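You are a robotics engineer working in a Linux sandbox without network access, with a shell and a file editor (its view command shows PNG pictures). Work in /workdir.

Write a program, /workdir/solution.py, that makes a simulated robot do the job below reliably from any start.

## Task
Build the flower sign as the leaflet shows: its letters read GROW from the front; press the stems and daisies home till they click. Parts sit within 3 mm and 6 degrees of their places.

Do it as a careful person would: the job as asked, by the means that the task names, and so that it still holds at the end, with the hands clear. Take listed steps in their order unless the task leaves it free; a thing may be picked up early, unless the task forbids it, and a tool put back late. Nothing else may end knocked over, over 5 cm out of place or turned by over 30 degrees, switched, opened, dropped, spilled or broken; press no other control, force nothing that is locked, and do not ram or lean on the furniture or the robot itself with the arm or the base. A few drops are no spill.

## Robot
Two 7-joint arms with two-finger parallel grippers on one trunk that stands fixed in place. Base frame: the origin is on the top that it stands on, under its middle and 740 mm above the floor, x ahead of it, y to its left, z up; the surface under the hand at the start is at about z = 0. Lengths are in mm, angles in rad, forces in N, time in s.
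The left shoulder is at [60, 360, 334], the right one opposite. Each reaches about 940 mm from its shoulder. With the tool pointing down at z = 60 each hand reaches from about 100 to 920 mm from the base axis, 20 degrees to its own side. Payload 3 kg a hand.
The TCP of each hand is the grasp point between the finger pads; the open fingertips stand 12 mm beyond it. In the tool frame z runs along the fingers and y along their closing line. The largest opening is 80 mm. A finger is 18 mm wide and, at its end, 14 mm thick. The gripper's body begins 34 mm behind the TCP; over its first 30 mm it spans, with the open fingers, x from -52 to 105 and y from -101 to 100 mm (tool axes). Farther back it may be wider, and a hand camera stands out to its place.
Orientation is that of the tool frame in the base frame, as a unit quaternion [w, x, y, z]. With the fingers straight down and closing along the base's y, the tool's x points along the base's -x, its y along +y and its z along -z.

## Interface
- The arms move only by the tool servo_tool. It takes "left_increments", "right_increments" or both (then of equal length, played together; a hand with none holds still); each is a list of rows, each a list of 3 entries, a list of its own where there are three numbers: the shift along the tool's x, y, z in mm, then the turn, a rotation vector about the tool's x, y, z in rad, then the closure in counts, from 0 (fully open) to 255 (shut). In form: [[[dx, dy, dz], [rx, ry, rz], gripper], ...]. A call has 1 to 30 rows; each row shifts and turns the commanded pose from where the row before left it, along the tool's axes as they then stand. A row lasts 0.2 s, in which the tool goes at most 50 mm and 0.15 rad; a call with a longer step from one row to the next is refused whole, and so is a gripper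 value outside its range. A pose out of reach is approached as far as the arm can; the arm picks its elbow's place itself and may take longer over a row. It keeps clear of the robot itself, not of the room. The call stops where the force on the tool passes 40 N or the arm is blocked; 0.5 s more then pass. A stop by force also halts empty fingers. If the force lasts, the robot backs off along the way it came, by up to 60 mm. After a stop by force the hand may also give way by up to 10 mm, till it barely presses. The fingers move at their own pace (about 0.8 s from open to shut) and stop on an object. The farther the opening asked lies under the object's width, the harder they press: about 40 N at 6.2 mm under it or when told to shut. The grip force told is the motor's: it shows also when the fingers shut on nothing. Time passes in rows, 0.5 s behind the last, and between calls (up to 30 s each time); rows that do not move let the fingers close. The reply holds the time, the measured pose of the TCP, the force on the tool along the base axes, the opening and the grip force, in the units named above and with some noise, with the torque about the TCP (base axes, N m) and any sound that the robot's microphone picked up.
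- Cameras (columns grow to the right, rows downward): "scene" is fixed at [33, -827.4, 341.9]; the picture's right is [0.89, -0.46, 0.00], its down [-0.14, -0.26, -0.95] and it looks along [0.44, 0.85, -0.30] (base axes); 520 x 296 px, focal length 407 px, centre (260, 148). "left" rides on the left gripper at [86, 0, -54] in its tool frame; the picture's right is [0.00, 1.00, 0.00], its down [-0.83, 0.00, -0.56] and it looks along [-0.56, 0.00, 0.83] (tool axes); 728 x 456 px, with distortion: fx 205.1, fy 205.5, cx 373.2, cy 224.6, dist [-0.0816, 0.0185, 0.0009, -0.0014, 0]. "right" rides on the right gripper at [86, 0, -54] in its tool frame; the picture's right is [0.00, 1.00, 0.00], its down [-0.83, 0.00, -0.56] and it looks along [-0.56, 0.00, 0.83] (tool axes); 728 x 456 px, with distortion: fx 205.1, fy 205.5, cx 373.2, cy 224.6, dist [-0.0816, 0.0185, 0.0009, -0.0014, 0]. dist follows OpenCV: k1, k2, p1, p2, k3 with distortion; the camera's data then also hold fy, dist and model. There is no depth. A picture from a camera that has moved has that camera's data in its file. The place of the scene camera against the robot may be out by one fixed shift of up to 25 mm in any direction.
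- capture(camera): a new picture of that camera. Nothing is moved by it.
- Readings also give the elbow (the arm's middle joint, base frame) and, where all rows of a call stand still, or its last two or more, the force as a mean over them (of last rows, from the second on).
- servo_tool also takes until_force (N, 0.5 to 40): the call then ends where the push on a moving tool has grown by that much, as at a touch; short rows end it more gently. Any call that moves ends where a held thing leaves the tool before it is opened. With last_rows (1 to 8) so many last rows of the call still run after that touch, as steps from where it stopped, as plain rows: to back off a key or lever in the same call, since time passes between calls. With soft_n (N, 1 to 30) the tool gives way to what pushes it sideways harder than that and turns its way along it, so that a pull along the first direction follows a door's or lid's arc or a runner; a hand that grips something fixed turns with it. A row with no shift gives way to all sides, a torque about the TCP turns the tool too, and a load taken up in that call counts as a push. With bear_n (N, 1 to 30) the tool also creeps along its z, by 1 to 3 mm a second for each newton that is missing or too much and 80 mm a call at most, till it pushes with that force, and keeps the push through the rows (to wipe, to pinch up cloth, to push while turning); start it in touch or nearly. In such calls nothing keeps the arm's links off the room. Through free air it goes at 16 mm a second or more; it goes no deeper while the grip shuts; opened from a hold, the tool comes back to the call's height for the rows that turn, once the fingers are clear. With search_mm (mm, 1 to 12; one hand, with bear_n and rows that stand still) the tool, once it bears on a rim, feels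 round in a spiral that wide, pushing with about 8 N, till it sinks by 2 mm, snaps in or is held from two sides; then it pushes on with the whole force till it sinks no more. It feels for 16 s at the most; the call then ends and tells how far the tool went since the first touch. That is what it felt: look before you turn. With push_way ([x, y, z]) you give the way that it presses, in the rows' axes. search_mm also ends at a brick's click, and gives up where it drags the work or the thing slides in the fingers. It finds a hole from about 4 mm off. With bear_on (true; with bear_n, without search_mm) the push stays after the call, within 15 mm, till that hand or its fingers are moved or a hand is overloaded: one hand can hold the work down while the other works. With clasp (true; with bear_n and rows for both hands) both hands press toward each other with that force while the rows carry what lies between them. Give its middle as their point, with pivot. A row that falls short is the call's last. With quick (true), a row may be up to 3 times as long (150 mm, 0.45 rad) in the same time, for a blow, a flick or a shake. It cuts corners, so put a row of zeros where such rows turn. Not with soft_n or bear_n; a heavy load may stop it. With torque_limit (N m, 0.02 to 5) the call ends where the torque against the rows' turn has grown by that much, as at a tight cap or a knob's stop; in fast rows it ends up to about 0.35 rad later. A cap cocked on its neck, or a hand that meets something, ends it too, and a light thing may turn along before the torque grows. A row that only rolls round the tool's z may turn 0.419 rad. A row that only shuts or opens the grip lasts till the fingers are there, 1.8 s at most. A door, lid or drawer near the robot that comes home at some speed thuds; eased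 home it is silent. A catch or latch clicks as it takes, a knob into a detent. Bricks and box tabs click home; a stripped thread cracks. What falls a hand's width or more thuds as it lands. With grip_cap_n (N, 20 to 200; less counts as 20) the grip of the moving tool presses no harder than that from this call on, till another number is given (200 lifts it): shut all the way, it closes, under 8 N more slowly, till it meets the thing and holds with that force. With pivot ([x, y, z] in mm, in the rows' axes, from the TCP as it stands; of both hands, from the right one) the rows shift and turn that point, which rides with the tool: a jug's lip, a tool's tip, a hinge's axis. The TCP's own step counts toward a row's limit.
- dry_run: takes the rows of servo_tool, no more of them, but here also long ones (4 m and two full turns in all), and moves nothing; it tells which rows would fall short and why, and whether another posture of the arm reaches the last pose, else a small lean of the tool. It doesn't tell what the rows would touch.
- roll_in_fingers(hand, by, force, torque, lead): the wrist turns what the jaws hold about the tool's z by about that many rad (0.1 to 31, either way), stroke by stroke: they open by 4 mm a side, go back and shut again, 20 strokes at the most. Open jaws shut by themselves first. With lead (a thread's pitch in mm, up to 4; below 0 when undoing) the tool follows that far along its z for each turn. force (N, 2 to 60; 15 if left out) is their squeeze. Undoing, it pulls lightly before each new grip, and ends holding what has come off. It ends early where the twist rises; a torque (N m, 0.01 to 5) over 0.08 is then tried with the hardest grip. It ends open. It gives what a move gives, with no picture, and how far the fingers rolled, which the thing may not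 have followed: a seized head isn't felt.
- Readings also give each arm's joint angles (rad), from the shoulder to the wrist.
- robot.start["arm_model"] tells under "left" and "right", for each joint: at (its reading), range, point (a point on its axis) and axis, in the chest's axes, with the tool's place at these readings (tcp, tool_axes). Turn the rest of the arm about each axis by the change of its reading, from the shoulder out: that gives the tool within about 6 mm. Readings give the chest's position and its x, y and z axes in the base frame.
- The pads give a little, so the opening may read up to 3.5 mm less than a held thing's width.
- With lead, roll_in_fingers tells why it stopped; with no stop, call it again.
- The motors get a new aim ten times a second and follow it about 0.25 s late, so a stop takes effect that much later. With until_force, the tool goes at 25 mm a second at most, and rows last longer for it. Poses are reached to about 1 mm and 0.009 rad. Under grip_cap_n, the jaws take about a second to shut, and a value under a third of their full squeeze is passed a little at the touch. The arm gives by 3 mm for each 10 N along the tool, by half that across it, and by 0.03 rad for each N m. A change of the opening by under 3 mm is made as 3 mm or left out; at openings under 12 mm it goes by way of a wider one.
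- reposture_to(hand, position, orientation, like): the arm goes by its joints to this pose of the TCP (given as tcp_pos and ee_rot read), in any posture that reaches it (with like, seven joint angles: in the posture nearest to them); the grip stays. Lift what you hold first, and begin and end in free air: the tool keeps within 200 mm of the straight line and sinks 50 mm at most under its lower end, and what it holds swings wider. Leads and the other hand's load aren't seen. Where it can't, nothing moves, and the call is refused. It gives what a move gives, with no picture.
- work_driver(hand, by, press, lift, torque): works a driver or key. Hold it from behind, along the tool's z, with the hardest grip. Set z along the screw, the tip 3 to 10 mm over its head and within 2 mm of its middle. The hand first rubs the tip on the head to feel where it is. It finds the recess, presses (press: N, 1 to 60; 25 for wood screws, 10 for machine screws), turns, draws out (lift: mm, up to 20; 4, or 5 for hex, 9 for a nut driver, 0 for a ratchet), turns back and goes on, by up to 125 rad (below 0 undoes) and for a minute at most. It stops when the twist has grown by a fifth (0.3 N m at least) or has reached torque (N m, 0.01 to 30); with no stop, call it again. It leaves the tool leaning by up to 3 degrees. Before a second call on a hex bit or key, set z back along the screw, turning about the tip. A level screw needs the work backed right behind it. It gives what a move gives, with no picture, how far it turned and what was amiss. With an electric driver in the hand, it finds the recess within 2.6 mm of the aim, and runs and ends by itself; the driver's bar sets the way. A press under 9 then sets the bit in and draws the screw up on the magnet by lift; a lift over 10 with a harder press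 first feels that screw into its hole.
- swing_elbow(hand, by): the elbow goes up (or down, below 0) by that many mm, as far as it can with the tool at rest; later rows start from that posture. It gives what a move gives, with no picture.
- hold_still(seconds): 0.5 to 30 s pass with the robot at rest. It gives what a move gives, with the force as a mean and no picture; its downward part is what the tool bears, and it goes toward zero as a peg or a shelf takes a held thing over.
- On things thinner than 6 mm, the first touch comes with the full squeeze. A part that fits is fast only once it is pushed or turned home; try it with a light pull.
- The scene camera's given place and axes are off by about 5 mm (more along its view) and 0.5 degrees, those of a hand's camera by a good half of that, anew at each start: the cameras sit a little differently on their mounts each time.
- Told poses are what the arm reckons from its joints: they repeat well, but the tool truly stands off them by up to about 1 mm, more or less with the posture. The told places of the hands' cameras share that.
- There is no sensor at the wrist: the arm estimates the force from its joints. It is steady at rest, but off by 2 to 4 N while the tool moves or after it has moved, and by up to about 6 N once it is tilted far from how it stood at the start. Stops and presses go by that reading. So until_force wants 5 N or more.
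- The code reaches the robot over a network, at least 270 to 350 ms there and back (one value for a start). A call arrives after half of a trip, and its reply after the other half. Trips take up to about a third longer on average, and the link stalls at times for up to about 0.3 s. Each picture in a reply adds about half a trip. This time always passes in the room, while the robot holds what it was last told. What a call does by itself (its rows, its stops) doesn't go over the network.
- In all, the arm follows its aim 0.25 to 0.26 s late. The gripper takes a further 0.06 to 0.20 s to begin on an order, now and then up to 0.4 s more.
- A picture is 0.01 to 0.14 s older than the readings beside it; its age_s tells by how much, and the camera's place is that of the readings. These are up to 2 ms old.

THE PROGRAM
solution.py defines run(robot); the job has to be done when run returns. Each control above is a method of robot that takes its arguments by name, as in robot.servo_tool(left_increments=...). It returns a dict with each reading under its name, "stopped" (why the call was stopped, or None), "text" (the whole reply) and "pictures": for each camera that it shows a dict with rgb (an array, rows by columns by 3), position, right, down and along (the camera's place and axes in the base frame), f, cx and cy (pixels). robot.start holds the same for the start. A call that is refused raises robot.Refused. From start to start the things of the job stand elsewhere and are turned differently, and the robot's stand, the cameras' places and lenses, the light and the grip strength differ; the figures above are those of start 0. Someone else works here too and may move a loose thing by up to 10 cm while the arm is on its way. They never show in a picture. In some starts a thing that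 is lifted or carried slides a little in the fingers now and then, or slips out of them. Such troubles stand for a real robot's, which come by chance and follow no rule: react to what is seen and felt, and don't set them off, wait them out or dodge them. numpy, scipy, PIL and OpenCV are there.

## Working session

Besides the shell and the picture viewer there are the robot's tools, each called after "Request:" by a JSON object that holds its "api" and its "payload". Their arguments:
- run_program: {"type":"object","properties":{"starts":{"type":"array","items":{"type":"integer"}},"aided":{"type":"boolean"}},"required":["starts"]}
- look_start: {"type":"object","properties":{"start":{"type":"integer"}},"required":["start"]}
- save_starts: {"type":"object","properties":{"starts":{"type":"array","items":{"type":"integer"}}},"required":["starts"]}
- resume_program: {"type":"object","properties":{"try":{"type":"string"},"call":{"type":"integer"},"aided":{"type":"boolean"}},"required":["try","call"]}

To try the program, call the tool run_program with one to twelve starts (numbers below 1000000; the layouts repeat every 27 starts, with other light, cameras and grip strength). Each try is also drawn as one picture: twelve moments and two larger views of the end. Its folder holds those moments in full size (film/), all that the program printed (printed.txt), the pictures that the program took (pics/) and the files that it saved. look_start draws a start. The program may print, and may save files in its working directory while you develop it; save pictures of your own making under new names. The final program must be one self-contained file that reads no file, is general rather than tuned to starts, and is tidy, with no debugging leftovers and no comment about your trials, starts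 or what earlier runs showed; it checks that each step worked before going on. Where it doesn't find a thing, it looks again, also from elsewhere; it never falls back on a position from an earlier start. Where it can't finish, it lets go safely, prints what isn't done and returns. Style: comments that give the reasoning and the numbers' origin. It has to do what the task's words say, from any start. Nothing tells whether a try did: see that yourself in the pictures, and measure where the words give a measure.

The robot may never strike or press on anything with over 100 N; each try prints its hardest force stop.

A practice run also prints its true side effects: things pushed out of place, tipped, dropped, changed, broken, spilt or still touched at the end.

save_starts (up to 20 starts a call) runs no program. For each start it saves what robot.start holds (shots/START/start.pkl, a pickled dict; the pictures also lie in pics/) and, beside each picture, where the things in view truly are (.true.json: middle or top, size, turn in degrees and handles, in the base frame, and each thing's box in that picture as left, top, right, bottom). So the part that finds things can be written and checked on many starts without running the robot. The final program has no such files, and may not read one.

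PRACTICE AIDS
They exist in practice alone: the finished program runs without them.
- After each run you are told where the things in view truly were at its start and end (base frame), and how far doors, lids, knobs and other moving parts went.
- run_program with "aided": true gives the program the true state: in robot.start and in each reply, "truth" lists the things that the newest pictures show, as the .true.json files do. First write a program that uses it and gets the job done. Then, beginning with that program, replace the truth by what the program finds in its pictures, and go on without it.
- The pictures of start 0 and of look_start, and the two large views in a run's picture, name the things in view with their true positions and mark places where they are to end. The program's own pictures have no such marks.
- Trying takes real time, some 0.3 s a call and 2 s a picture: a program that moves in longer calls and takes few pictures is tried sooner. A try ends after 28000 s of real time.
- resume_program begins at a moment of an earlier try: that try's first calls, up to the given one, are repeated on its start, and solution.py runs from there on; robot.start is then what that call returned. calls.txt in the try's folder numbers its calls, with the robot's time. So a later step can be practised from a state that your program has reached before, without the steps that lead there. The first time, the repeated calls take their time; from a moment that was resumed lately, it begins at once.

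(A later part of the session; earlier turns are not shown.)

Request:
{"api": "run_program", "payload": {"starts": [111,115,119,122,139,141,143,144,147,148,152,155], "aided": true}}

```text
start 111: the program ran to its end; ended at 979 s after 472 calls; force stops 0; side effects: none; picture: runs/033_start111/film.png
truly, at the start (base frame, mm): sign plinth middle [209.0, 137.0, 14.0], turned -96.0 degrees; gee letter middle [323.0, 439.0, 53.0], turned 96.0 degrees; ar letter middle [253.0, 433.0, 53.0], turned -84.0 degrees; oh letter middle [243.0, 527.0, 53.0], turned -84.0 degrees; double-u letter middle [313.0, 532.0, 53.0], turned -84.0 degrees; little pot middle [161.0, -139.0, 14.0], turned -3.0 degrees; little pot middle [425.0, -258.0, 14.0], turned 0.0 degrees; long stem middle [360.0, -205.0, 75.0], turned -90.0 degrees; daisy head middle [369.0, -35.0, 9.0], turned 63.0 degrees; short stem middle [360.0, -125.0, 57.0], turned -90.0 degrees; daisy head middle [445.0, -128.0, 9.0], turned -135.0 degrees; leaflet middle [552.0, 293.0, 133.0], turned -93.0 degrees; letter holder middle [283.0, 484.0, 11.0], turned -84.0 degrees; flower holder middle [320.0, -165.0, 14.0], turned -90.0 degrees; masking tape middle [600.0, 740.0, 13.0], turned -90.0 degrees
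truly, at the end (base frame, mm): sign plinth middle [210.0, 137.0, 14.0], turned -96.0 degrees; gee letter middle [221.0, 246.0, 60.0], turned -96.0 degrees; ar letter middle [214.0, 177.0, 60.0], turned -96.0 degrees; oh letter middle [206.0, 109.0, 60.0], turned 84.0 degrees; double-u letter middle [198.0, 35.0, 60.0], turned 84.0 degrees; little pot middle [228.0, 311.0, 42.0], turned 51.0 degrees; little pot middle [191.0, -36.0, 42.0], turned -50.0 degrees; long stem middle [228.0, 311.0, 80.0], turned -106.0 degrees; daisy head middle [228.0, 311.0, 146.0], turned 147.0 degrees; short stem middle [191.0, -37.0, 62.0], turned -108.0 degrees; daisy head middle [191.0, -37.0, 111.0], turned -51.0 degrees
drops {}
The sign is built.

start 115: the program ran to its end; ended at 938 s after 460 calls; force stops 0; side effects: none; picture: runs/033_start115/film.png
truly, at the start (base frame, mm): sign plinth middle [294.0, 155.0, 14.0], turned 73.0 degrees; gee letter middle [302.0, 469.0, 53.0], turned 111.0 degrees; ar letter middle [236.0, 446.0, 53.0], turned -69.0 degrees; oh letter middle [202.0, 534.0, 53.0], turned -69.0 degrees; double-u letter middle [269.0, 556.0, 53.0], turned -69.0 degrees; little pot middle [77.0, -128.0, 14.0], turned 160.0 degrees; little pot middle [8.0, 102.0, 14.0], turned -90.0 degrees; daisy head middle [143.0, -257.0, 9.0], turned -49.0 degrees; daisy head middle [442.0, -181.0, 9.0], turned -14.0 degrees; leaflet middle [538.0, 170.0, 133.0], turned -85.0 degrees; letter holder middle [251.0, 503.0, 11.0], turned -69.0 degrees; masking tape middle [600.0, 740.0, 13.0], turned -90.0 degrees
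truly, at the end (base frame, mm): sign plinth middle [295.0, 154.0, 14.0], turned 73.0 degrees; gee letter middle [263.0, 50.0, 60.0], turned 72.0 degrees; ar letter middle [283.0, 116.0, 60.0], turned 73.0 degrees; oh letter middle [303.0, 180.0, 60.0], turned 73.0 degrees; double-u letter middle [325.0, 252.0, 60.0], turned -107.0 degrees; little pot middle [346.0, 322.0, 42.0], turned -122.0 degrees; little pot middle [244.0, -13.0, 42.0], turned -176.0 degrees; long stem middle [243.0, -13.0, 80.0], turned -96.0 degrees; daisy head middle [243.0, -13.0, 146.0], turned -91.0 degrees; short stem middle [346.0, 322.0, 62.0], turned -20.0 degrees; daisy head middle [346.0, 322.0, 111.0], turned 82.0 degrees
drops {}
Setback: the right arm does not keep to its way
The sign is built.

start 119: the program ran to its end; ended at 879 s after 432 calls; force stops 0; side effects: none; picture: runs/033_start119/film.png
truly, at the start (base frame, mm): sign plinth middle [240.0, 70.0, 14.0], turned -90.0 degrees; gee letter middle [359.0, 402.0, 53.0], turned 103.0 degrees; ar letter middle [291.0, 388.0, 53.0], turned -77.0 degrees; oh letter middle [270.0, 481.0, 53.0], turned -77.0 degrees; double-u letter middle [339.0, 493.0, 53.0], turned -77.0 degrees; little pot middle [123.0, 70.0, 14.0], turned -89.0 degrees; little pot middle [495.0, -369.0, 14.0], turned 55.0 degrees; long stem middle [234.0, -295.0, 75.0], turned -99.0 degrees; daisy head middle [421.0, -187.0, 9.0], turned 146.0 degrees; daisy head middle [327.0, -22.0, 9.0], turned 170.0 degrees; leaflet middle [520.0, 119.0, 133.0], turned -90.0 degrees; letter holder middle [314.0, 443.0, 11.0], turned -77.0 degrees; flower holder middle [202.0, -249.0, 14.0], turned -99.0 degrees
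truly, at the end (base frame, mm): sign plinth middle [240.0, 70.0, 14.0], turned -90.0 degrees; gee letter middle [240.0, 179.0, 60.0], turned -90.0 degrees; ar letter middle [239.0, 110.0, 60.0], turned -90.0 degrees; oh letter middle [239.0, 41.0, 60.0], turned 90.0 degrees; double-u letter middle [240.0, -33.0, 60.0], turned 90.0 degrees; little pot middle [241.0, -105.0, 42.0], turned 145.0 degrees; little pot middle [239.0, 245.0, 42.0], turned 12.0 degrees; long stem middle [239.0, 245.0, 80.0], turned 148.0 degrees; daisy head middle [239.0, 245.0, 146.0], turned 179.0 degrees; short stem middle [240.0, -105.0, 62.0], turned -119.0 degrees; daisy head middle [240.0, -105.0, 111.0], turned 162.0 degrees
drops {}
Setback: the left hand ended 4 mm from its aim (with no stop)
Setback: the purple daisy does not show at its place
The sign is built.

start 122: the program ran to its end; ended at 813 s after 396 calls; force stops 0; side effects: none; picture: runs/033_start122/film.png
truly, at the start (base frame, mm): sign plinth middle [214.0, 137.0, 14.0], turned -179.0 degrees; gee letter middle [392.0, 288.0, 53.0], turned 91.0 degrees; ar letter middle [322.0, 288.0, 53.0], turned -89.0 degrees; oh letter middle [320.0, 382.0, 53.0], turned -89.0 degrees; double-u letter middle [390.0, 381.0, 53.0], turned -89.0 degrees; little pot middle [261.0, -290.0, 14.0], turned -24.0 degrees; little pot middle [277.0, -435.0, 14.0], turned 109.0 degrees; long stem middle [432.0, -421.0, 75.0], turned -102.0 degrees; daisy head middle [230.0, 4.0, 9.0], turned -98.0 degrees; daisy head middle [377.0, -237.0, 9.0], turned 37.0 degrees; leaflet middle [561.0, -18.0, 133.0], turned -91.0 degrees; letter holder middle [356.0, 336.0, 11.0], turned -89.0 degrees; masking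 tape middle [600.0, 540.0, 13.0], turned -90.0 degrees
truly, at the end (base frame, mm): sign plinth middle [214.0, 138.0, 14.0], turned -180.0 degrees; gee letter middle [323.0, 139.0, 60.0], turned -180.0 degrees; ar letter middle [254.0, 138.0, 60.0], turned -180.0 degrees; oh letter middle [185.0, 138.0, 60.0], turned 0.0 degrees; double-u letter middle [111.0, 137.0, 60.0], turned 1.0 degrees; little pot middle [389.0, 139.0, 42.0], turned 4.0 degrees; little pot middle [39.0, 137.0, 42.0], turned -66.0 degrees; long stem middle [389.0, 139.0, 80.0], turned -102.0 degrees; daisy head middle [389.0, 139.0, 146.0], turned -89.0 degrees; short stem middle [39.0, 137.0, 62.0], turned 75.0 degrees; daisy head middle [39.0, 136.0, 111.0], turned 73.0 degrees
drops {}
The sign is built.

start 139: the program ran to its end; ended at 1226 s after 566 calls; force stops 0; side effects: none; picture: runs/033_start139/film.png
truly, at the start (base frame, mm): sign plinth middle [251.0, 256.0, 14.0], turned 103.0 degrees; gee letter middle [327.0, 553.0, 53.0], turned 73.0 degrees; ar letter middle [260.0, 575.0, 53.0], turned -107.0 degrees; oh letter middle [288.0, 665.0, 53.0], turned -107.0 degrees; double-u letter middle [354.0, 642.0, 53.0], turned -107.0 degrees; little pot middle [477.0, -33.0, 14.0], turned -40.0 degrees; little pot middle [401.0, 51.0, 14.0], turned 45.0 degrees; long stem middle [334.0, -93.0, 75.0], turned -87.0 degrees; short stem middle [330.0, -13.0, 57.0], turned -87.0 degrees; daisy head middle [302.0, -179.0, 9.0], turned 101.0 degrees; leaflet middle [533.0, 375.0, 133.0], turned -96.0 degrees; flower holder middle [292.0, -55.0, 14.0], turned -87.0 degrees; letter holder middle [308.0, 610.0, 11.0], turned -107.0 degrees; pencil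 middle [600.0, -300.0, 4.0], turned -50.0 degrees
truly, at the end (base frame, mm): sign plinth middle [251.0, 256.0, 14.0], turned 103.0 degrees; gee letter middle [276.0, 149.0, 60.0], turned 104.0 degrees; ar letter middle [261.0, 217.0, 60.0], turned 103.0 degrees; oh letter middle [245.0, 285.0, 60.0], turned -77.0 degrees; double-u letter middle [228.0, 357.0, 60.0], turned -77.0 degrees; little pot middle [212.0, 427.0, 42.0], turned 7.0 degrees; little pot middle [291.0, 86.0, 42.0], turned -33.0 degrees; long stem middle [291.0, 85.0, 80.0], turned -121.0 degrees; daisy head middle [291.0, 85.0, 146.0], turned 112.0 degrees; short stem middle [212.0, 426.0, 62.0], turned -88.0 degrees; daisy head middle [212.0, 426.0, 111.0], turned 40.0 degrees
drops {'W': 'travel', 'pot for the short stem': 'travel'}
Setback: the W slipped out of the fingers
Setback: the pot for the short stem slipped out of the fingers
The sign is built.

start 141: the program ran to its end; ended at 989 s after 476 calls; force stops 0; side effects: none; picture: runs/033_start141/film.png
truly, at the start (base frame, mm): sign plinth middle [305.0, 253.0, 14.0], turned 99.0 degrees; gee letter middle [384.0, 545.0, 53.0], turned 55.0 degrees; ar letter middle [328.0, 587.0, 53.0], turned -125.0 degrees; oh letter middle [383.0, 664.0, 53.0], turned -125.0 degrees; double-u letter middle [438.0, 621.0, 53.0], turned -125.0 degrees; little pot middle [376.0, -12.0, 14.0], turned -160.0 degrees; little pot middle [157.0, -84.0, 14.0], turned -106.0 degrees; long stem middle [311.0, -114.0, 75.0], turned -91.0 degrees; daisy head middle [167.0, 76.0, 9.0], turned 168.0 degrees; short stem middle [313.0, -34.0, 57.0], turned -91.0 degrees; daisy head middle [143.0, -156.0, 9.0], turned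 124.0 degrees; leaflet middle [571.0, 226.0, 133.0], turned -93.0 degrees; letter holder middle [384.0, 605.0, 11.0], turned -125.0 degrees; flower holder middle [272.0, -73.0, 14.0], turned -91.0 degrees; pencil middle [600.0, -300.0, 4.0], turned -50.0 degrees
truly, at the end (base frame, mm): sign plinth middle [306.0, 253.0, 14.0], turned 98.0 degrees; gee letter middle [322.0, 145.0, 60.0], turned 98.0 degrees; ar letter middle [312.0, 213.0, 60.0], turned 98.0 degrees; oh letter middle [302.0, 282.0, 60.0], turned -82.0 degrees; double-u letter middle [291.0, 355.0, 60.0], turned 98.0 degrees; little pot middle [281.0, 426.0, 42.0], turned -18.0 degrees; little pot middle [330.0, 80.0, 42.0], turned 158.0 degrees; long stem middle [331.0, 80.0, 80.0], turned -48.0 degrees; daisy head middle [331.0, 80.0, 146.0], turned 135.0 degrees; short stem middle [281.0, 426.0, 62.0], turned -89.0 degrees; daisy head middle [281.0, 426.0, 111.0], turned 170.0 degrees
drops {'W': 'lift', 'pot for the long stem': 'lift'}
Setback: the W slipped out of the fingers
Setback: the pot for the long stem slipped out of the fingers
The sign is built.

start 143: the program ran to its end; ended at 1221 s after 581 calls; force stops 0; side effects: none; picture: runs/033_start143/film.png
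truly, at the start (base frame, mm): sign plinth middle [90.0, -175.0, 14.0], turned 3.0 degrees; ar letter middle [110.0, 3.0, 53.0], turned -116.0 degrees; little pot middle [289.0, -366.0, 14.0], turned -150.0 degrees; little pot middle [115.0, -549.0, 14.0], turned -150.0 degrees; long stem middle [310.0, -633.0, 75.0], turned -88.0 degrees; daisy head middle [378.0, -672.0, 9.0], turned 46.0 degrees; short stem middle [308.0, -553.0, 57.0], turned -88.0 degrees; daisy head middle [192.0, -732.0, 9.0], turned 44.0 degrees; leaflet middle [457.0, -186.0, 133.0], turned -91.0 degrees; flower holder middle [269.0, -594.0, 14.0], turned -88.0 degrees
truly, at the end (base frame, mm): sign plinth middle [90.0, -175.0, 14.0], turned 3.0 degrees; gee letter middle [214.0, 57.0, 53.0], turned -115.0 degrees; ar letter middle [49.0, -178.0, 60.0], turned 4.0 degrees; oh letter middle [152.0, 88.0, 53.0], turned -116.0 degrees; double-u letter middle [193.0, -169.0, 60.0], turned -176.0 degrees; little pot middle [289.0, -366.0, 14.0], turned -150.0 degrees; little pot middle [115.0, -549.0, 14.0], turned -150.0 degrees; long stem middle [310.0, -633.0, 75.0], turned -88.0 degrees; daisy head middle [378.0, -672.0, 9.0], turned 46.0 degrees; daisy head middle [192.0, -732.0, 9.0], turned 44.0 degrees
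drops {'G': 'lift', 'short stem': 'travel'}
Setback: the R does not show at its place
Setback: the G slipped out of the fingers
Setback: the left arm does not get down there with the G
Setback: the left arm does not get down there with the G
Setback: the right arm does not get down there with the G
Setback: the right arm does not get down there with the G
Setback: the right arm does not get down there with the G
Setback: the right arm does not get down there with the G
Setback: the right arm does not get down there with the G
Setback: the right arm does not get down there with the G
Setback: the right arm does not get down there with the G
Setback: the right arm does not get down there with the G
Setback: the right arm does not get down there with the G
Setback: the right arm does not get down there with the G
Giving up: there were too many setbacks
Not in place: G, O, long stem, short stem, pot for the long stem, pot for the short stem, white daisy, purple daisy

start 144: the program ran to its end; ended at 1413 s after 706 calls; force stops 0; side effects: none; picture: runs/033_start144/film.png
truly, at the start (base frame, mm): sign plinth middle [178.0, 192.0, 14.0], turned 4.0 degrees; gee letter middle [396.0, 350.0, 53.0], turned 97.0 degrees; ar letter middle [326.0, 343.0, 53.0], turned -83.0 degrees; oh letter middle [315.0, 437.0, 53.0], turned -83.0 degrees; double-u letter middle [385.0, 442.0, 53.0], turned -83.0 degrees; little pot middle [145.0, -248.0, 14.0], turned -43.0 degrees; little pot middle [154.0, 2.0, 14.0], turned -91.0 degrees; long stem middle [360.0, -205.0, 75.0], turned -90.0 degrees; daisy head middle [395.0, -28.0, 9.0], turned 158.0 degrees; short stem middle [360.0, -125.0, 57.0], turned -90.0 degrees; daisy head middle [411.0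, -128.0, 9.0], turned -127.0 degrees; leaflet middle [557.0, 221.0, 133.0], turned -85.0 degrees; letter holder middle [355.0, 394.0, 11.0], turned -83.0 degrees; flower holder middle [320.0, -165.0, 14.0], turned -90.0 degrees
truly, at the end (base frame, mm): sign plinth middle [178.0, 191.0, 14.0], turned 4.0 degrees; gee letter middle [70.0, 183.0, 60.0], turned 4.0 degrees; ar letter middle [139.0, 188.0, 60.0], turned 4.0 degrees; oh letter middle [205.0, 193.0, 60.0], turned 4.0 degrees; double-u letter middle [281.0, 199.0, 60.0], turned -176.0 degrees; little pot middle [353.0, 204.0, 42.0], turned -40.0 degrees; little pot middle [3.0, 178.0, 42.0], turned 143.0 degrees; long stem middle [4.0, 178.0, 80.0], turned -74.0 degrees; daisy head middle [4.0, 178.0, 146.0], turned 139.0 degrees; short stem middle [353.0, 204.0, 62.0], turned -95.0 degrees; daisy head middle [353.0, 204.0, 111.0], turned -112.0 degrees
drops {'O': 'travel', 'pot for the short stem': 'travel'}
Setback: the O slipped out of the fingers
Setback: the left hand ended 8 mm from its aim (stopped in row 2 (left hand): the force on the tool changed by as much as was asked; the commanded pose now lies on the row's line, as far along as the tool got)
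Setback: the left arm does not get down there with the pot for the long stem
Setback: the left arm does not get down there with the pot for the long stem
Setback: the pot for the short stem slipped out of the fingers
The sign is built.

start 147: the program ran to its end; ended at 1760 s after 804 calls; force stops 0; side effects: none; picture: runs/033_start147/film.png
truly, at the start (base frame, mm): sign plinth middle [276.0, 252.0, 14.0], turned -95.0 degrees; gee letter middle [205.0, 614.0, 53.0], turned 109.0 degrees; ar letter middle [138.0, 593.0, 53.0], turned -71.0 degrees; oh letter middle [107.0, 682.0, 53.0], turned -71.0 degrees; double-u letter middle [174.0, 702.0, 53.0], turned -71.0 degrees; little pot middle [245.0, -226.0, 14.0], turned 99.0 degrees; little pot middle [152.0, 174.0, 14.0], turned -111.0 degrees; long stem middle [364.0, -89.0, 75.0], turned -86.0 degrees; daisy head middle [155.0, -163.0, 9.0], turned -176.0 degrees; short stem middle [358.0, -10.0, 57.0], turned -86.0 degrees; daisy head middle [155.0, 7.0, 9.0], turned 68.0 degrees; flower holder middle [321.0, -53.0, 14.0], turned -86.0 degrees; leaflet middle [520.0, 374.0, 133.0], turned -81.0 degrees; letter holder middle [155.0, 649.0, 11.0], turned -71.0 degrees
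truly, at the end (base frame, mm): sign plinth middle [276.0, 252.0, 14.0], turned -95.0 degrees; gee letter middle [286.0, 360.0, 60.0], turned -95.0 degrees; ar letter middle [280.0, 292.0, 60.0], turned -95.0 degrees; oh letter middle [273.0, 223.0, 60.0], turned 85.0 degrees; double-u letter middle [267.0, 149.0, 60.0], turned 85.0 degrees; little pot middle [245.0, -226.0, 14.0], turned 99.0 degrees; little pot middle [152.0, 174.0, 14.0], turned -111.0 degrees; long stem middle [371.0, 371.0, 4.0], turned 18.0 degrees; daisy head middle [155.0, -163.0, 9.0], turned -176.0 degrees; daisy head middle [155.0, 7.0, 9.0], turned 68.0 degrees
drops {'R': 'lift', 'long stem': 'travel'}
Setback: the left arm's move was refused: it found no way there; nothing moved
Setback: the R slipped out of the fingers
Setback: the long stem slipped out of the fingers
Giving up: there were too many setbacks
Not in place: long stem, short stem, pot for the long stem, pot for the short stem, white daisy, purple daisy

start 148: the program ran to its end; ended at 860 s after 436 calls; force stops 0; side effects: none; picture: runs/033_start148/film.png
truly, at the start (base frame, mm): sign plinth middle [333.0, 119.0, 14.0], turned -103.0 degrees; gee letter middle [469.0, 426.0, 53.0], turned 117.0 degrees; ar letter middle [406.0, 395.0, 53.0], turned -63.0 degrees; oh letter middle [362.0, 479.0, 53.0], turned -63.0 degrees; double-u letter middle [426.0, 508.0, 53.0], turned -63.0 degrees; little pot middle [94.0, 189.0, 14.0], turned 159.0 degrees; little pot middle [104.0, -227.0, 14.0], turned -100.0 degrees; daisy head middle [147.0, -80.0, 9.0], turned 159.0 degrees; daisy head middle [421.0, -145.0, 9.0], turned -152.0 degrees; leaflet middle [560.0, 112.0, 133.0], turned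 -90.0 degrees; letter holder middle [415.0, 453.0, 11.0], turned -63.0 degrees
truly, at the end (base frame, mm): sign plinth middle [333.0, 119.0, 14.0], turned -103.0 degrees; gee letter middle [358.0, 225.0, 60.0], turned -104.0 degrees; ar letter middle [342.0, 158.0, 60.0], turned -103.0 degrees; oh letter middle [327.0, 93.0, 60.0], turned -104.0 degrees; double-u letter middle [309.0, 19.0, 60.0], turned -103.0 degrees; little pot middle [373.0, 289.0, 42.0], turned -89.0 degrees; little pot middle [293.0, -51.0, 42.0], turned 125.0 degrees; long stem middle [374.0, 289.0, 80.0], turned 39.0 degrees; daisy head middle [374.0, 289.0, 146.0], turned 5.0 degrees; short stem middle [293.0, -51.0, 62.0], turned 6.0 degrees; daisy head middle [293.0, -51.0, 111.0], turned -101.0 degrees
drops {'O': 'lift', 'white daisy': 'lift'}
Setback: the O slipped out of the fingers
Setback: the white daisy slipped out of the fingers
The sign is built.

start 152: the program ran to its end; ended at 869 s after 377 calls; force stops 0; side effects: none; picture: runs/033_start152/film.png
truly, at the start (base frame, mm): sign plinth middle [249.0, -54.0, 14.0], turned -91.0 degrees; gee letter middle [316.0, 283.0, 53.0], turned 96.0 degrees; ar letter middle [246.0, 277.0, 53.0], turned -84.0 degrees; oh letter middle [236.0, 371.0, 53.0], turned -84.0 degrees; double-u letter middle [306.0, 375.0, 53.0], turned -84.0 degrees; little pot middle [149.0, -55.0, 14.0], turned -57.0 degrees; little pot middle [340.0, -32.0, 14.0], turned -143.0 degrees; long stem middle [446.0, -381.0, 75.0], turned -76.0 degrees; daisy head middle [378.0, -416.0, 19.0], turned 15.0 degrees; short stem middle [427.0, -303.0, 57.0], turned -76.0 degrees; daisy head middle [127.0, -180.0, 9.0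], turned 74.0 degrees; flower holder middle [398.0, -351.0, 14.0], turned -76.0 degrees; leaflet middle [521.0, 18.0, 133.0], turned -101.0 degrees; masking tape middle [600.0, 540.0, 13.0], turned -90.0 degrees; letter holder middle [276.0, 328.0, 11.0], turned -84.0 degrees; pencil middle [600.0, -600.0, 4.0], turned -50.0 degrees
truly, at the end (base frame, mm): sign plinth middle [249.0, -54.0, 14.0], turned -91.0 degrees; gee letter middle [251.0, 55.0, 60.0], turned -89.0 degrees; ar letter middle [246.0, 277.0, 53.0], turned -84.0 degrees; oh letter middle [236.0, 371.0, 53.0], turned -84.0 degrees; double-u letter middle [239.0, -161.0, 71.0], turned -91.0 degrees; little pot middle [149.0, -55.0, 14.0], turned -57.0 degrees; little pot middle [340.0, -32.0, 14.0], turned -143.0 degrees; long stem middle [446.0, -381.0, 75.0], turned -76.0 degrees; daisy head middle [378.0, -416.0, 19.0], turned 15.0 degrees; short stem middle [427.0, -303.0, 57.0], turned -76.0 degrees; daisy head middle [127.0, -180.0, 9.0], turned 74.0 degrees
drops {'W': 'travel', 'white daisy': 'lift'}
Setback: the W does not show at its place
Setback: the W slipped out of the fingers
Setback: the G slipped out of the fingers
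Setback: the W did not go in
Setback: the W did not go in
Setback: there is no place where the W can be set down
Setback: there is no place where the W can be set down
Setback: there is no place where the W can be set down
Setback: there is no place where the W can be set down
Setback: there is no place where the W can be set down
Setback: there is no place where the W can be set down
Setback: there is no place where the W can be set down
Setback: there is no place where the W can be set down
Setback: there is no place where the W can be set down
Setback: there is no place where the W can be set down
Setback: there is no place where the W can be set down
Setback: there is no place where the W can be set down
Setback: there is no place where the W can be set down
Setback: there is no place where the W can be set down
Setback: there is no place where the W can be set down
Setback: there is no place where the W can be set down
Setback: there is no place where the W can be set down
Setback: there is no place where the W can be set down
Giving up: there were too many setbacks
Not in place: R, O, W, long stem, short stem, pot for the long stem, pot for the short stem, white daisy, purple daisy

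start 155: the program ran to its end; ended at 1779 s after 845 calls; force stops 0; side effects: none; picture: runs/033_start155/film.png
truly, at the start (base frame, mm): sign plinth middle [226.0, 262.0, 14.0], turned -90.0 degrees; gee letter middle [271.0, 613.0, 53.0], turned 105.0 degrees; ar letter middle [204.0, 596.0, 53.0], turned -75.0 degrees; oh letter middle [178.0, 687.0, 53.0], turned -75.0 degrees; double-u letter middle [247.0, 703.0, 53.0], turned -75.0 degrees; little pot middle [112.0, 133.0, 14.0], turned 121.0 degrees; little pot middle [363.0, 225.0, 14.0], turned 10.0 degrees; long stem middle [415.0, -70.0, 75.0], turned -100.0 degrees; daisy head middle [143.0, 3.0, 9.0], turned -104.0 degrees; short stem middle [429.0, 9.0, 57.0], turned -100.0 degrees; daisy head middle [347.0, -181.0, 9.0], turned 89.0 degrees; letter holder middle [225.0, 651.0, 11.0], turned -75.0 degrees; leaflet middle [541.0, 354.0, 133.0], turned -88.0 degrees; flower holder middle [383.0, -23.0, 14.0], turned -100.0 degrees
truly, at the end (base frame, mm): sign plinth middle [226.0, 262.0, 14.0], turned -91.0 degrees; gee letter middle [227.0, 371.0, 60.0], turned -91.0 degrees; ar letter middle [227.0, 303.0, 60.0], turned -90.0 degrees; oh letter middle [225.0, 233.0, 60.0], turned 89.0 degrees; double-u letter middle [225.0, 160.0, 60.0], turned -91.0 degrees; little pot middle [225.0, 87.0, 42.0], turned 152.0 degrees; little pot middle [227.0, 437.0, 42.0], turned 146.0 degrees; long stem middle [228.0, 437.0, 80.0], turned -154.0 degrees; daisy head middle [228.0, 437.0, 146.0], turned -29.0 degrees; short stem middle [224.0, 87.0, 62.0], turned -63.0 degrees; daisy head middle [224.0, 87.0, 111.0], turned 134.0 degrees
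drops {'O': 'lift', 'purple daisy': 'travel'}
Setback: the O slipped out of the fingers
Setback: the W slipped out of the fingers
Setback: the left hand ended 8 mm from its aim (stopped in row 2 (left hand): the force on the tool changed by as much as was asked; the commanded pose now lies on the row's line, as far along as the tool got)
Setback: the left hand ended 19 mm from its aim (stopped in row 2 (left hand): the force on the tool changed by as much as was asked; the commanded pose now lies on the row's line, as far along as the tool got)
Setback: the left hand ended 2 mm from its aim (stopped in row 2 (left hand): the force on the tool changed by as much as was asked; the commanded pose now lies on the row's line, as far along as the tool got)
Setback: the left hand ended 8 mm from its aim (stopped in row 2 (left hand): the force on the tool changed by as much as was asked; the commanded pose now lies on the row's line, as far along as the tool got)
Setback: the long stem does not show at its place
Setback: the long stem does not show at its place
Setback: the long stem does not show at its place
Setback: the long stem does not show at its place
Setback: the long stem does not show at its place
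Setback: the long stem does not show at its place
Setback: the long stem does not show at its place
Setback: the long stem does not show at its place
Setback: the long stem does not show at its place
Setback: the long stem does not show at its place
Setback: the long stem does not show at its place
Setback: the long stem does not show at its place
Setback: the purple daisy slipped out of the fingers
The sign is built.
```

```bash
cd /workdir; cat o3.txt | cut -c1-230; cat lf.sh lq.sh; grep -n "===\|PRINT\|INSPECT\|ORDER" runs/033_start143/log.txt | cut -c1-150 | head -70
```

```text
3 G r-12 2.6 RELAYp | G r0@ 1.4 | O l24 1.8 | W l12 1.2 | R l55 3.2 RELAYl | R r24 2.3 | l r15 1.0 | s l0 0.2 | pl r45 2.9 | ps l45 1.9 | w r0 1.1 | p r0 1.1 29s 
4 W l75@ 3.9 | O l45 2.0 | R l35 1.5 | G l0 1.8 | s l45 2.1 | l l0 0.5 | ps l52 2.3 | pl r45 1.9 | p l52 3.1 | w l0 1.4 160s 
5 W l0 1.3 | G r0 0.7 | O l12 1.4 | R r12 1.8 | s l0 0.8 | l r15 0.8 | ps r45 2.3 | pl r45 2.7 | p l0 0.9 | w l0 6.3 185s 
6 W l0 2.4 | O l24 1.6 | R l24 1.1 | G l0 1.0 | s r-15 1.6 | l l0 0.3 | ps l45 1.9 | pl r45 1.9 | p l30 2.7 | w r0 0.8 128s 
8 R lw-15 3.5 | O l30@ 2.2 | G l15@ 3.7 | W l0 0.9 | l r30 1.5 | s r30 1.1 | pl r45 3.1 | ps r45 1.8 | w r30 2.5 | p r15 1.7 189s 
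9 G r0 3.2 RELAYp | G rw0 2.2 | R r45@ 2.8 | O r-12 1.5 | W l24 1.4 | l r15 0.9 | s r0 0.5 | pl l45 2.6 | ps l52 2.5 | w r0 1.2 | p r0 1.0 67s 
10 G r-12 1.4 | R r0 0.8 | O l12 1.2 | W l0 0.4 | l r15 1.0 | s l0 0.4 | pl l45 2.6 | ps l52 2.5 | w r0 1.2 | p l0 1.0 60s 
11 G r-12 1.4 | R r0 0.9 | O l24 1.8 | W l0 1.0 | l r45 2.0 | s l0 0.2 | pl r45 3.2 | ps r45 2.0 | w r0 0.9 | p l0 0.9 59s 
12 R l12 3.2 | G l45 3.6 | O l24 1.7 | W l-24 1.1 | l r15 1.5 | s r0 0.1 | pl l45 2.4 | ps l45 2.0 | w l-15 2.5 | p r0 0.9 96s 
13 G l0 0.8 | R l0 0.8 | O l0 1.1 | W l0 0.4 | l l0 0.9 | s l0 0.2 | pl l45 2.0 | ps r52 2.5 | w l0 1.4 | p r0 0.9 18s 
Traceback (most recent call last):
  File "/workdir/t_plan.py", line 26, in <module>
    take=P.take(part)
  File "<string>", line 1841, in take
  File "<string>", line 1713, in options
TypeError: 'NoneType' object is not subscriptable
#!/bin/bash
# usage: lf.sh run 'start regex' nlines [occurrence] [width]
a=$(grep -n "$2" /workdir/runs/$1/log.txt | sed -n "${4:-1}p" | cut -d: -f1)
sed -n "$a,$((a+$3))p" /workdir/runs/$1/log.txt | sed "s/reposture_to {'hand': '\(.\)[a-z]*'} REFUSED.*/REF \1/; s/{'hand': '\(.\)[a-z]*'}/\1/; s/_increments//; s/until_force/uf/; s/ q \[[^]]*\]//; s/'stopped': .stopped in row [0-9]* ([a-z]* hand): the force on the tool changed[^}]*measured one./STOP/; s/'stopped': .stopped in row [0-9]* ([a-z]* hand): the force on the tool changed.*readings[^\"]*\"/STOP/; s/^ *//; s/  */ /g" | grep -v "dry . {'every\|^here" | cut -c1-${5:-170}
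#!/bin/bash
# usage: lq.sh run from to : log between call numbers, with joints
a=$(grep -n "^  #$2 " /workdir/runs/$1/log.txt | head -1 | cut -d: -f1); b=$(grep -n "^  #$3 " /workdir/runs/$1/log.txt | head -1 | cut -d: -f1)
sed -n "$a,${b:-\$}p" /workdir/runs/$1/log.txt | sed "s/reposture_to {'hand': '\(.\)[a-z]*'} REFUSED.*/REF \1/; s/{'hand': '\(.\)[a-z]*'}/\1/; s/_increments//; s/until_force/uf/; s/{.every row is in reach.: ..}/ok/" | cut -c1-${4:-230}
46:INSPECT G
51:INSPECT R
56:ORDER ['R', 'G', 'O', 'W'] 19s
57:=== TAKE R lw-15 cost 3.6  real 722
76:PRINT Setback: the R does not show at its place
99:INSPECT R
106:ORDER ['W', 'R', 'G', 'O'] 22s
107:=== TAKE W l0 cost 1.4  real 914
123:=== PUT W seat
149:=== DONE
150:=== TAKE R r12 cost 4.0 RELAY real 1023
172:=== PUT R ('spot', 'letter holder', array([-47.,  35.,  21.]))
193:=== DONE
194:=== TAKE R lw0 cost 3.2  real 1109
216:=== PUT R seat
244:=== DONE
245:=== TAKE G l15@ cost 3.5  real 1208
261:=== DROP G [164.  -46.4 125.4]
264:PRINT Setback: the G slipped out of the fingers
285:INSPECT G
302:ORDER ['G', 'O'] 7s
303:=== TAKE G l0 cost 3.7 RELAY real 1327
318:=== PUT G ('spot', 'letter holder', array([47., 35., 21.]))
345:=== DONE
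346:=== TAKE G l45 cost 2.6  real 1416
363:=== PUT G seat
384:PRINT Setback: the left arm does not get down there with the G
385:=== PUT G seat
395:PRINT Setback: the left arm does not get down there with the G
396:=== PUT G ('spot', 'letter holder', array([47., 35., 21.]))
428:=== DONE
429:ORDER ['G', 'O'] 3s
430:=== TAKE G r45 cost 3.0  real 1678
450:=== PUT G seat
465:PRINT Setback: the right arm does not get down there with the G
466:=== PUT G seat
482:PRINT Setback: the right arm does not get down there with the G
483:=== PUT G ('spot', 'letter holder', array([-47.,  35.,  21.]))
510:=== DONE
511:ORDER ['G', 'O'] 4s
512:=== TAKE G r60@ cost 3.1  real 1859
528:=== PUT G seat
541:PRINT Setback: the right arm does not get down there with the G
542:=== PUT G seat
558:PRINT Setback: the right arm does not get down there with the G
559:=== PUT G ('spot', 'letter holder', array([-47.,  35.,  21.]))
589:=== DONE
590:ORDER ['G', 'O'] 7s
591:=== TAKE G r45@ cost 3.4  real 2066
606:=== PUT G seat
618:PRINT Setback: the right arm does not get down there with the G
619:=== PUT G seat
628:PRINT Setback: the right arm does not get down there with the G
629:=== PUT G ('spot', 'letter holder', array([-47.,  35.,  21.]))
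658:=== DONE
659:ORDER ['G', 'O'] 6s
660:=== TAKE G r-45@ cost 3.4  real 2227
675:=== PUT G seat
696:PRINT Setback: the right arm does not get down there with the G
697:=== PUT G seat
706:PRINT Setback: the right arm does not get down there with the G
707:=== PUT G ('spot', 'letter holder', array([-47.,  35.,  21.]))
741:=== DONE
742:ORDER ['G', 'O'] 7s
743:=== TAKE G r75@ cost 3.9  real 2473
760:=== PUT G seat
786:PRINT Setback: the right arm does not get down there with the G
787:=== PUT G seat
797:PRINT Setback: the right arm does not get down there with the G
798:=== PUT G ('spot', 'letter holder', array([-47.,  35.,  21.]))
```

```bash
cd /workdir; sed -n 56,105p runs/033_start143/log.txt | grep -v "REFUSED" | cut -c1-200 | sed "s/ q \[[^]]*\]//" | head -50; echo ....; sed -n 376,395p runs/033_start143/log.txt | cut -c1-420; sed -n 460,465p runs/033_start143/log.txt | cut -c1-420; grep "fall short" runs/033_start143/log.txt | cut -c1-330 | sort | uniq | head -20
```

```text
ORDER ['R', 'G', 'O', 'W'] 19s
=== TAKE R lw-15 cost 3.6  real 722
   station 1.1 opening +9 [ 1.09 -0.22  0.19  2.68  0.31  0.89 -2.54]
  #35 176.3 servo {'left_increments': 1} [  86.9   43.1 1024.6] F [-1.9  1.7 -0.8] w 64.0 0.1  
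   way 2 stops 2s
  #36 180.8 repos {'hand': 'right'} [176.5 -16.8 426. ] F [0.5 1.6 0.1] w 79.9 0.1 dq 0.06 
  #37 184.8 repos {'hand': 'right'} [ 104.8  -44.8 1024.9] F [ 1.8  0.3 -0.8] w 79.9 0.0 dq 0.04 
   way 3 stops 2s
  #38 189.1 repos {'hand': 'left'} [ 194.2   70.6 1025.5] F [-2.1  1.4 -0.4] w 64.0 0.1 dq 0.03 
  #39 191.6 repos {'hand': 'left'} [ 247.4 -154.9  640.9] F [-0.4  1.7 -0.7] w 64.0 0.0 dq 0.01 
  #40 194.3 repos {'hand': 'left'} [140.5   2.6 195.6] F [-2.8 -1.1  0.2] w 64.0 0.1 dq 0.04 
  #42 view008 left
   refit R m 0.60 n 121 moved [0.3 1.9 0. ] err [0.8 0.5 0.1] tilt 0.3/0 dyaw 0.1
  #43 dry l {'every row is in reach': ''}
  #44 202.4 servo {'left_increments': 7, 'until_force': 12} [110.6   3.8  96.1] F [-1.5 -1.2 -1.5] w 64.0 0.0  
  #46 view009 left
   refit R m 0.40 n 95 moved [ 0.1 -0.6  0.1] err [ 0.8 -0.1  0.2] tilt 0.3/0 dyaw 0.0
  #47 206.1 servo {'left_increments': 2, 'until_force': 12} [111.1   3.3  71.3] F [-3.2 -1.9  0.5] w 64.0 0.1  
  #49 view010 left
   refit R m 0.12 n 30 moved [ 0.7 -0.5  0.1] err [ 1.6 -0.6  0.3] tilt 0.2/0 dyaw -1.4
PRINT Setback: the R does not show at its place
  #50 210.8 servo {'left_increments': 10} [140.9   2.5 195.4] F [-2.4  1.5 -1.7] w 64.0 0.0  
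   way 1 stops 2s
  #51 217.4 repos {'hand': 'left'} [100.6 -36.3 289.7] F [-5.  -1.  -0.6] w 64.0 0.1 dq 0.20 
  #53 view011 left
   way 1 stops 2s
  #54 226.4 repos {'hand': 'left'} [ 150.9 -143.   239.2] F [-1.4 -1.4  0.3] w 64.0 0.1 dq 0.05 
  #56 view012 left
   refit plinth m 0.54 n 460 moved [ 0.4  0.5 -0. ] err [-0.6 -0.9 -0. ] tilt 0.0/0 dyaw 0.5
   refit letter holder m 0.43 n 264 moved [ 0.4  0.6 -0. ] err [-0.9 -0.8 -0.5] tilt 0.0/0 dyaw -0.1
   refit flower holder m 0.00 n 0 moved [0. 0. 0.] no truth
   refit leaflet m 0.60 n 309 moved [4.5 1.8 0. ] err [3.5 2.  0. ] tilt 0.0/0 dyaw -0.2
   refit G m 0.45 n 286 moved [ 0.5  1.4 -0. ] err [-0.1 -0.  -0. ] tilt 0.8/2 dyaw 0.0
   refit O m 0.46 n 245 moved [ 1.   1.2 -0. ] err [-0.3  0.8  0. ] tilt 1.3/2 dyaw -179.7
   refit W m 0.36 n 286 moved [ 0.9  1.  -0. ] err [0.2 0.1 0.1] tilt 0.2/0 dyaw -179.5
   refit long stem m 0.00 n 0 moved [0. 0. 0.] err [ 1.2  0.9 -0.5] tilt 0.1/0
   refit short stem m 0.00 n 0 moved [0. 0. 0.] no truth
   refit pot for the long stem m 0.00 n 0 moved [0. 0. 0.] err [-0.   0.2  0.2] tilt 1.1/0
   refit pot for the short stem m 0.00 n 0 moved [0. 0. 0.] err [-0.7 -0.7  0. ] tilt 0.6/0
   refit white daisy m 0.00 n 0 moved [0. 0. 0.] err [-0.1  0.3  0.2] tilt 0.2/0
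   refit purple daisy m 0.00 n 0 moved [0. 0. 0.] err [-0.4  0.   0.2] tilt 0.4/0
   find R m 0.61 n 213 5.6s [111.   3.  21.] err [ 0.4  0.3 -0. ] tilt 0.4/0 dyaw -0.1
   seat R m 0.02 n 255 [-0.2  0.1  0.1 -0.   0.  -0. ] True
INSPECT R
  #57 236.8 repos {'hand': 'left'} [169.6 -30.5 167.3] F [-1.8 -0.7 -1.8] w 64.0 0.2 dq 0.13 
  #59 view013 left
   way 1 stops 2s
  #60 247.6 repos {'hand': 'left'} [ 78.3  21.5 180.8] F [ 0.2 -0.9 -1.2] w 64.0 0.0 dq 0.01 
  #62 view014 left
   inspected R [0.54 0.44 0.57 0.42] err [0.4 0.1 0. ] tilt 0.4/0 dyaw 0.0
....
  #265 663.2 repos {'hand': 'left'} [-383.7   92.2  449. ] F [-2.4 -2.3 -2.5] w 17.6 31.1 q [ 0.32 -0.33  2.27  1.47 -0.16  1.95  0.29] dq 0.07 
  #266 665.8 repos {'hand': 'left'} [ -57.8 -133.   247.2] F [-3.4 -2.8  0.5] w 17.6 31.0 q [-0.14 -0.51  2.01  1.99 -0.09  1.34 -0.9 ] dq 0.02 
  #267 667.2 repos {'hand': 'left'} [ -30.9 -154.3  198.5] F [-3.  -2.  -2.6] w 17.6 32.0 q [-0.13 -0.63  2.01  2.1  -0.18  1.06 -1.1 ] dq 0.01 
  #269 view051 left
   hold G True m [0.67 0.52] foot moved [ 0.  0. -0.] pitch 0.1 err [-1.5  0.1  0.4] tilt 0.2/2 dyaw 0.3
   refit plinth m 0.65 n 124 moved [ 0.1 -0.  -0. ] err [-0.5  0.1 -0. ] tilt 0.0/0 dyaw 0.5
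   here plinth m 0.65 [ 0.13 -0.02 -0.02  0.   -0.01 -0.  ]
  #270 dry l {'left hand would fall short': "row 10 (row 10: the arm would meet the robot's body; short by 8.0 mm and 0.0 rad; no clear posture reaches the last pose from here; it does with the tool turned by [-0.122, -0.192, -0.122] rad about the base axes)"}
PRINT Setback: the left arm does not get down there with the G
=== PUT G seat
   station 3.7 opening +9 [ 0.06 -1.08  1.75  2.1   0.35  1.1  -1.49]
  #271 670.7 servo {'left_increments': 2} [ -31.2 -154.1  199.4] F [-1.8 -2.2 -3.6] w 17.6 31.1 q [-0.13 -0.63  2.01  2.11 -0.18  1.06 -1.1 ]  
   way 1 stops 2s
  #272 674.5 repos {'hand': 'left'} [ -30.3 -154.3  198.9] F [-2.4 -1.2 -1. ] w 17.6 30.9 q [ 0.05 -1.04  1.77  2.1   0.3   1.08 -1.45] dq 0.05 
  #274 view052 left
   hold G True m [0.66 0.51] foot moved [0.1 0.  0.1] pitch 0.1 err [-0.7 -0.2  0.7] tilt 0.1/2 dyaw -0.4
   refit plinth m 0.64 n 122 moved [0.1 0.1 0. ] err [-0.4  0.2 -0. ] tilt 0.0/0 dyaw 0.5
   here plinth m 0.64 [ 0.23  0.07 -0.    0.   -0.01  0.03]
  #275 dry l {'left hand would fall short': "row 9 (row 9: the arm would meet the robot's body; short by 9.0 mm and 0.0 rad; no clear posture reaches the last pose from here; it does with the tool turned by [-0.122, -0.192, -0.122] rad about the base axes)"}
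PRINT Setback: the left arm does not get down there with the G
  #325 view058 right
   hold G True m [0.66 0.69] foot moved [ 0.1 -0.  -0.1] pitch 0.0 err [-0.1 -0.1  0. ] tilt 0.1/2 dyaw 0.4
   refit plinth m 0.55 n 120 moved [ 0.4 -0.3  0. ] err [ 0.1 -0.1 -0. ] tilt 0.0/0 dyaw 0.7
   here plinth m 0.57 [ 0.89 -0.27  0.13  0.   -0.02  0.05]
  #326 dry r {'right hand would fall short': "row 10 (row 10: the arm would meet the robot's body; short by 10.0 mm and 0.0 rad; no clear posture reaches the last pose from here; it does with the tool turned by [-0.122, -0.192, -0.122] rad about the base axes)"}
PRINT Setback: the right arm does not get down there with the G
  #270 dry l {'left hand would fall short': "row 10 (row 10: the arm would meet the robot's body; short by 8.0 mm and 0.0 rad; no clear posture reaches the last pose from here; it does with the tool turned by [-0.122, -0.192, -0.122] rad about the base axes)"}
  #275 dry l {'left hand would fall short': "row 9 (row 9: the arm would meet the robot's body; short by 9.0 mm and 0.0 rad; no clear posture reaches the last pose from here; it does with the tool turned by [-0.122, -0.192, -0.122] rad about the base axes)"}
  #326 dry r {'right hand would fall short': "row 10 (row 10: the arm would meet the robot's body; short by 10.0 mm and 0.0 rad; no clear posture reaches the last pose from here; it does with the tool turned by [-0.122, -0.192, -0.122] rad about the base axes)"}
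  #338 dry r {'right hand would fall short': "row 10 (row 10: the arm would meet the robot's body; short by 10.0 mm and 0.0 rad; no clear posture reaches the last pose from here; it does with the tool turned by [-0.122, -0.192, -0.122] rad about the base axes)"}
  #379 dry r {'right hand would fall short': "row 10 (row 10: the arm would meet the robot's body; short by 15.0 mm and 0.0 rad; no clear posture reaches the last pose from here; it does with the tool turned by [-0.087, -0.192, -0.157] rad about the base axes)"}
  #391 dry r {'right hand would fall short': "row 9 (row 9: the arm would meet the robot's body; short by 15.0 mm and 0.0 rad; no clear posture reaches the last pose from here; it does with the tool turned by [-0.087, -0.192, -0.157] rad about the base axes)"}
  #432 dry r {'right hand would fall short': "row 11 (row 11: the arm would meet the robot's body; short by 12.0 mm and 0.0 rad; no clear posture reaches the last pose from here; it does with the tool turned by [-0.122, -0.192, -0.122] rad about the base axes)"}
  #437 dry r {'right hand would fall short': "row 10 (row 10: the arm would meet the robot's body; short by 10.0 mm and 0.0 rad; no clear posture reaches the last pose from here; it does with the tool turned by [-0.122, -0.192, -0.122] rad about the base axes)"}
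  #487 dry r {'right hand would fall short': "row 11 (row 11: the arm would meet the robot's body; short by 9.0 mm and 0.0 rad; no clear posture reaches the last pose from here; it does with the tool turned by [-0.192, -0.017, -0.175] rad about the base axes)"}
  #492 dry r {'right hand would fall short': "row 10 (row 10: the arm would meet the robot's body; short by 7.0 mm and 0.0 rad; no clear posture reaches the last pose from here; it does with the tool turned by [-0.192, -0.017, -0.175] rad about the base axes)"}
  #554 dry r {'right hand would fall short': "row 10, 11 (row 10: the arm would meet the robot's body; short by 6.0 mm and 0.0 rad; no clear posture reaches the last pose from here; it does with the tool turned by [0.017, -0.262, 0.0] rad about the base axes)"}
  #560 dry r {'right hand would fall short': "row 9, 10 (row 9: the arm would meet the robot's body; short by 12.0 mm and 0.0 rad; no clear posture reaches the last pose from here; it does with the tool turned by [-0.035, -0.192, -0.175] rad about the base axes)"}
```

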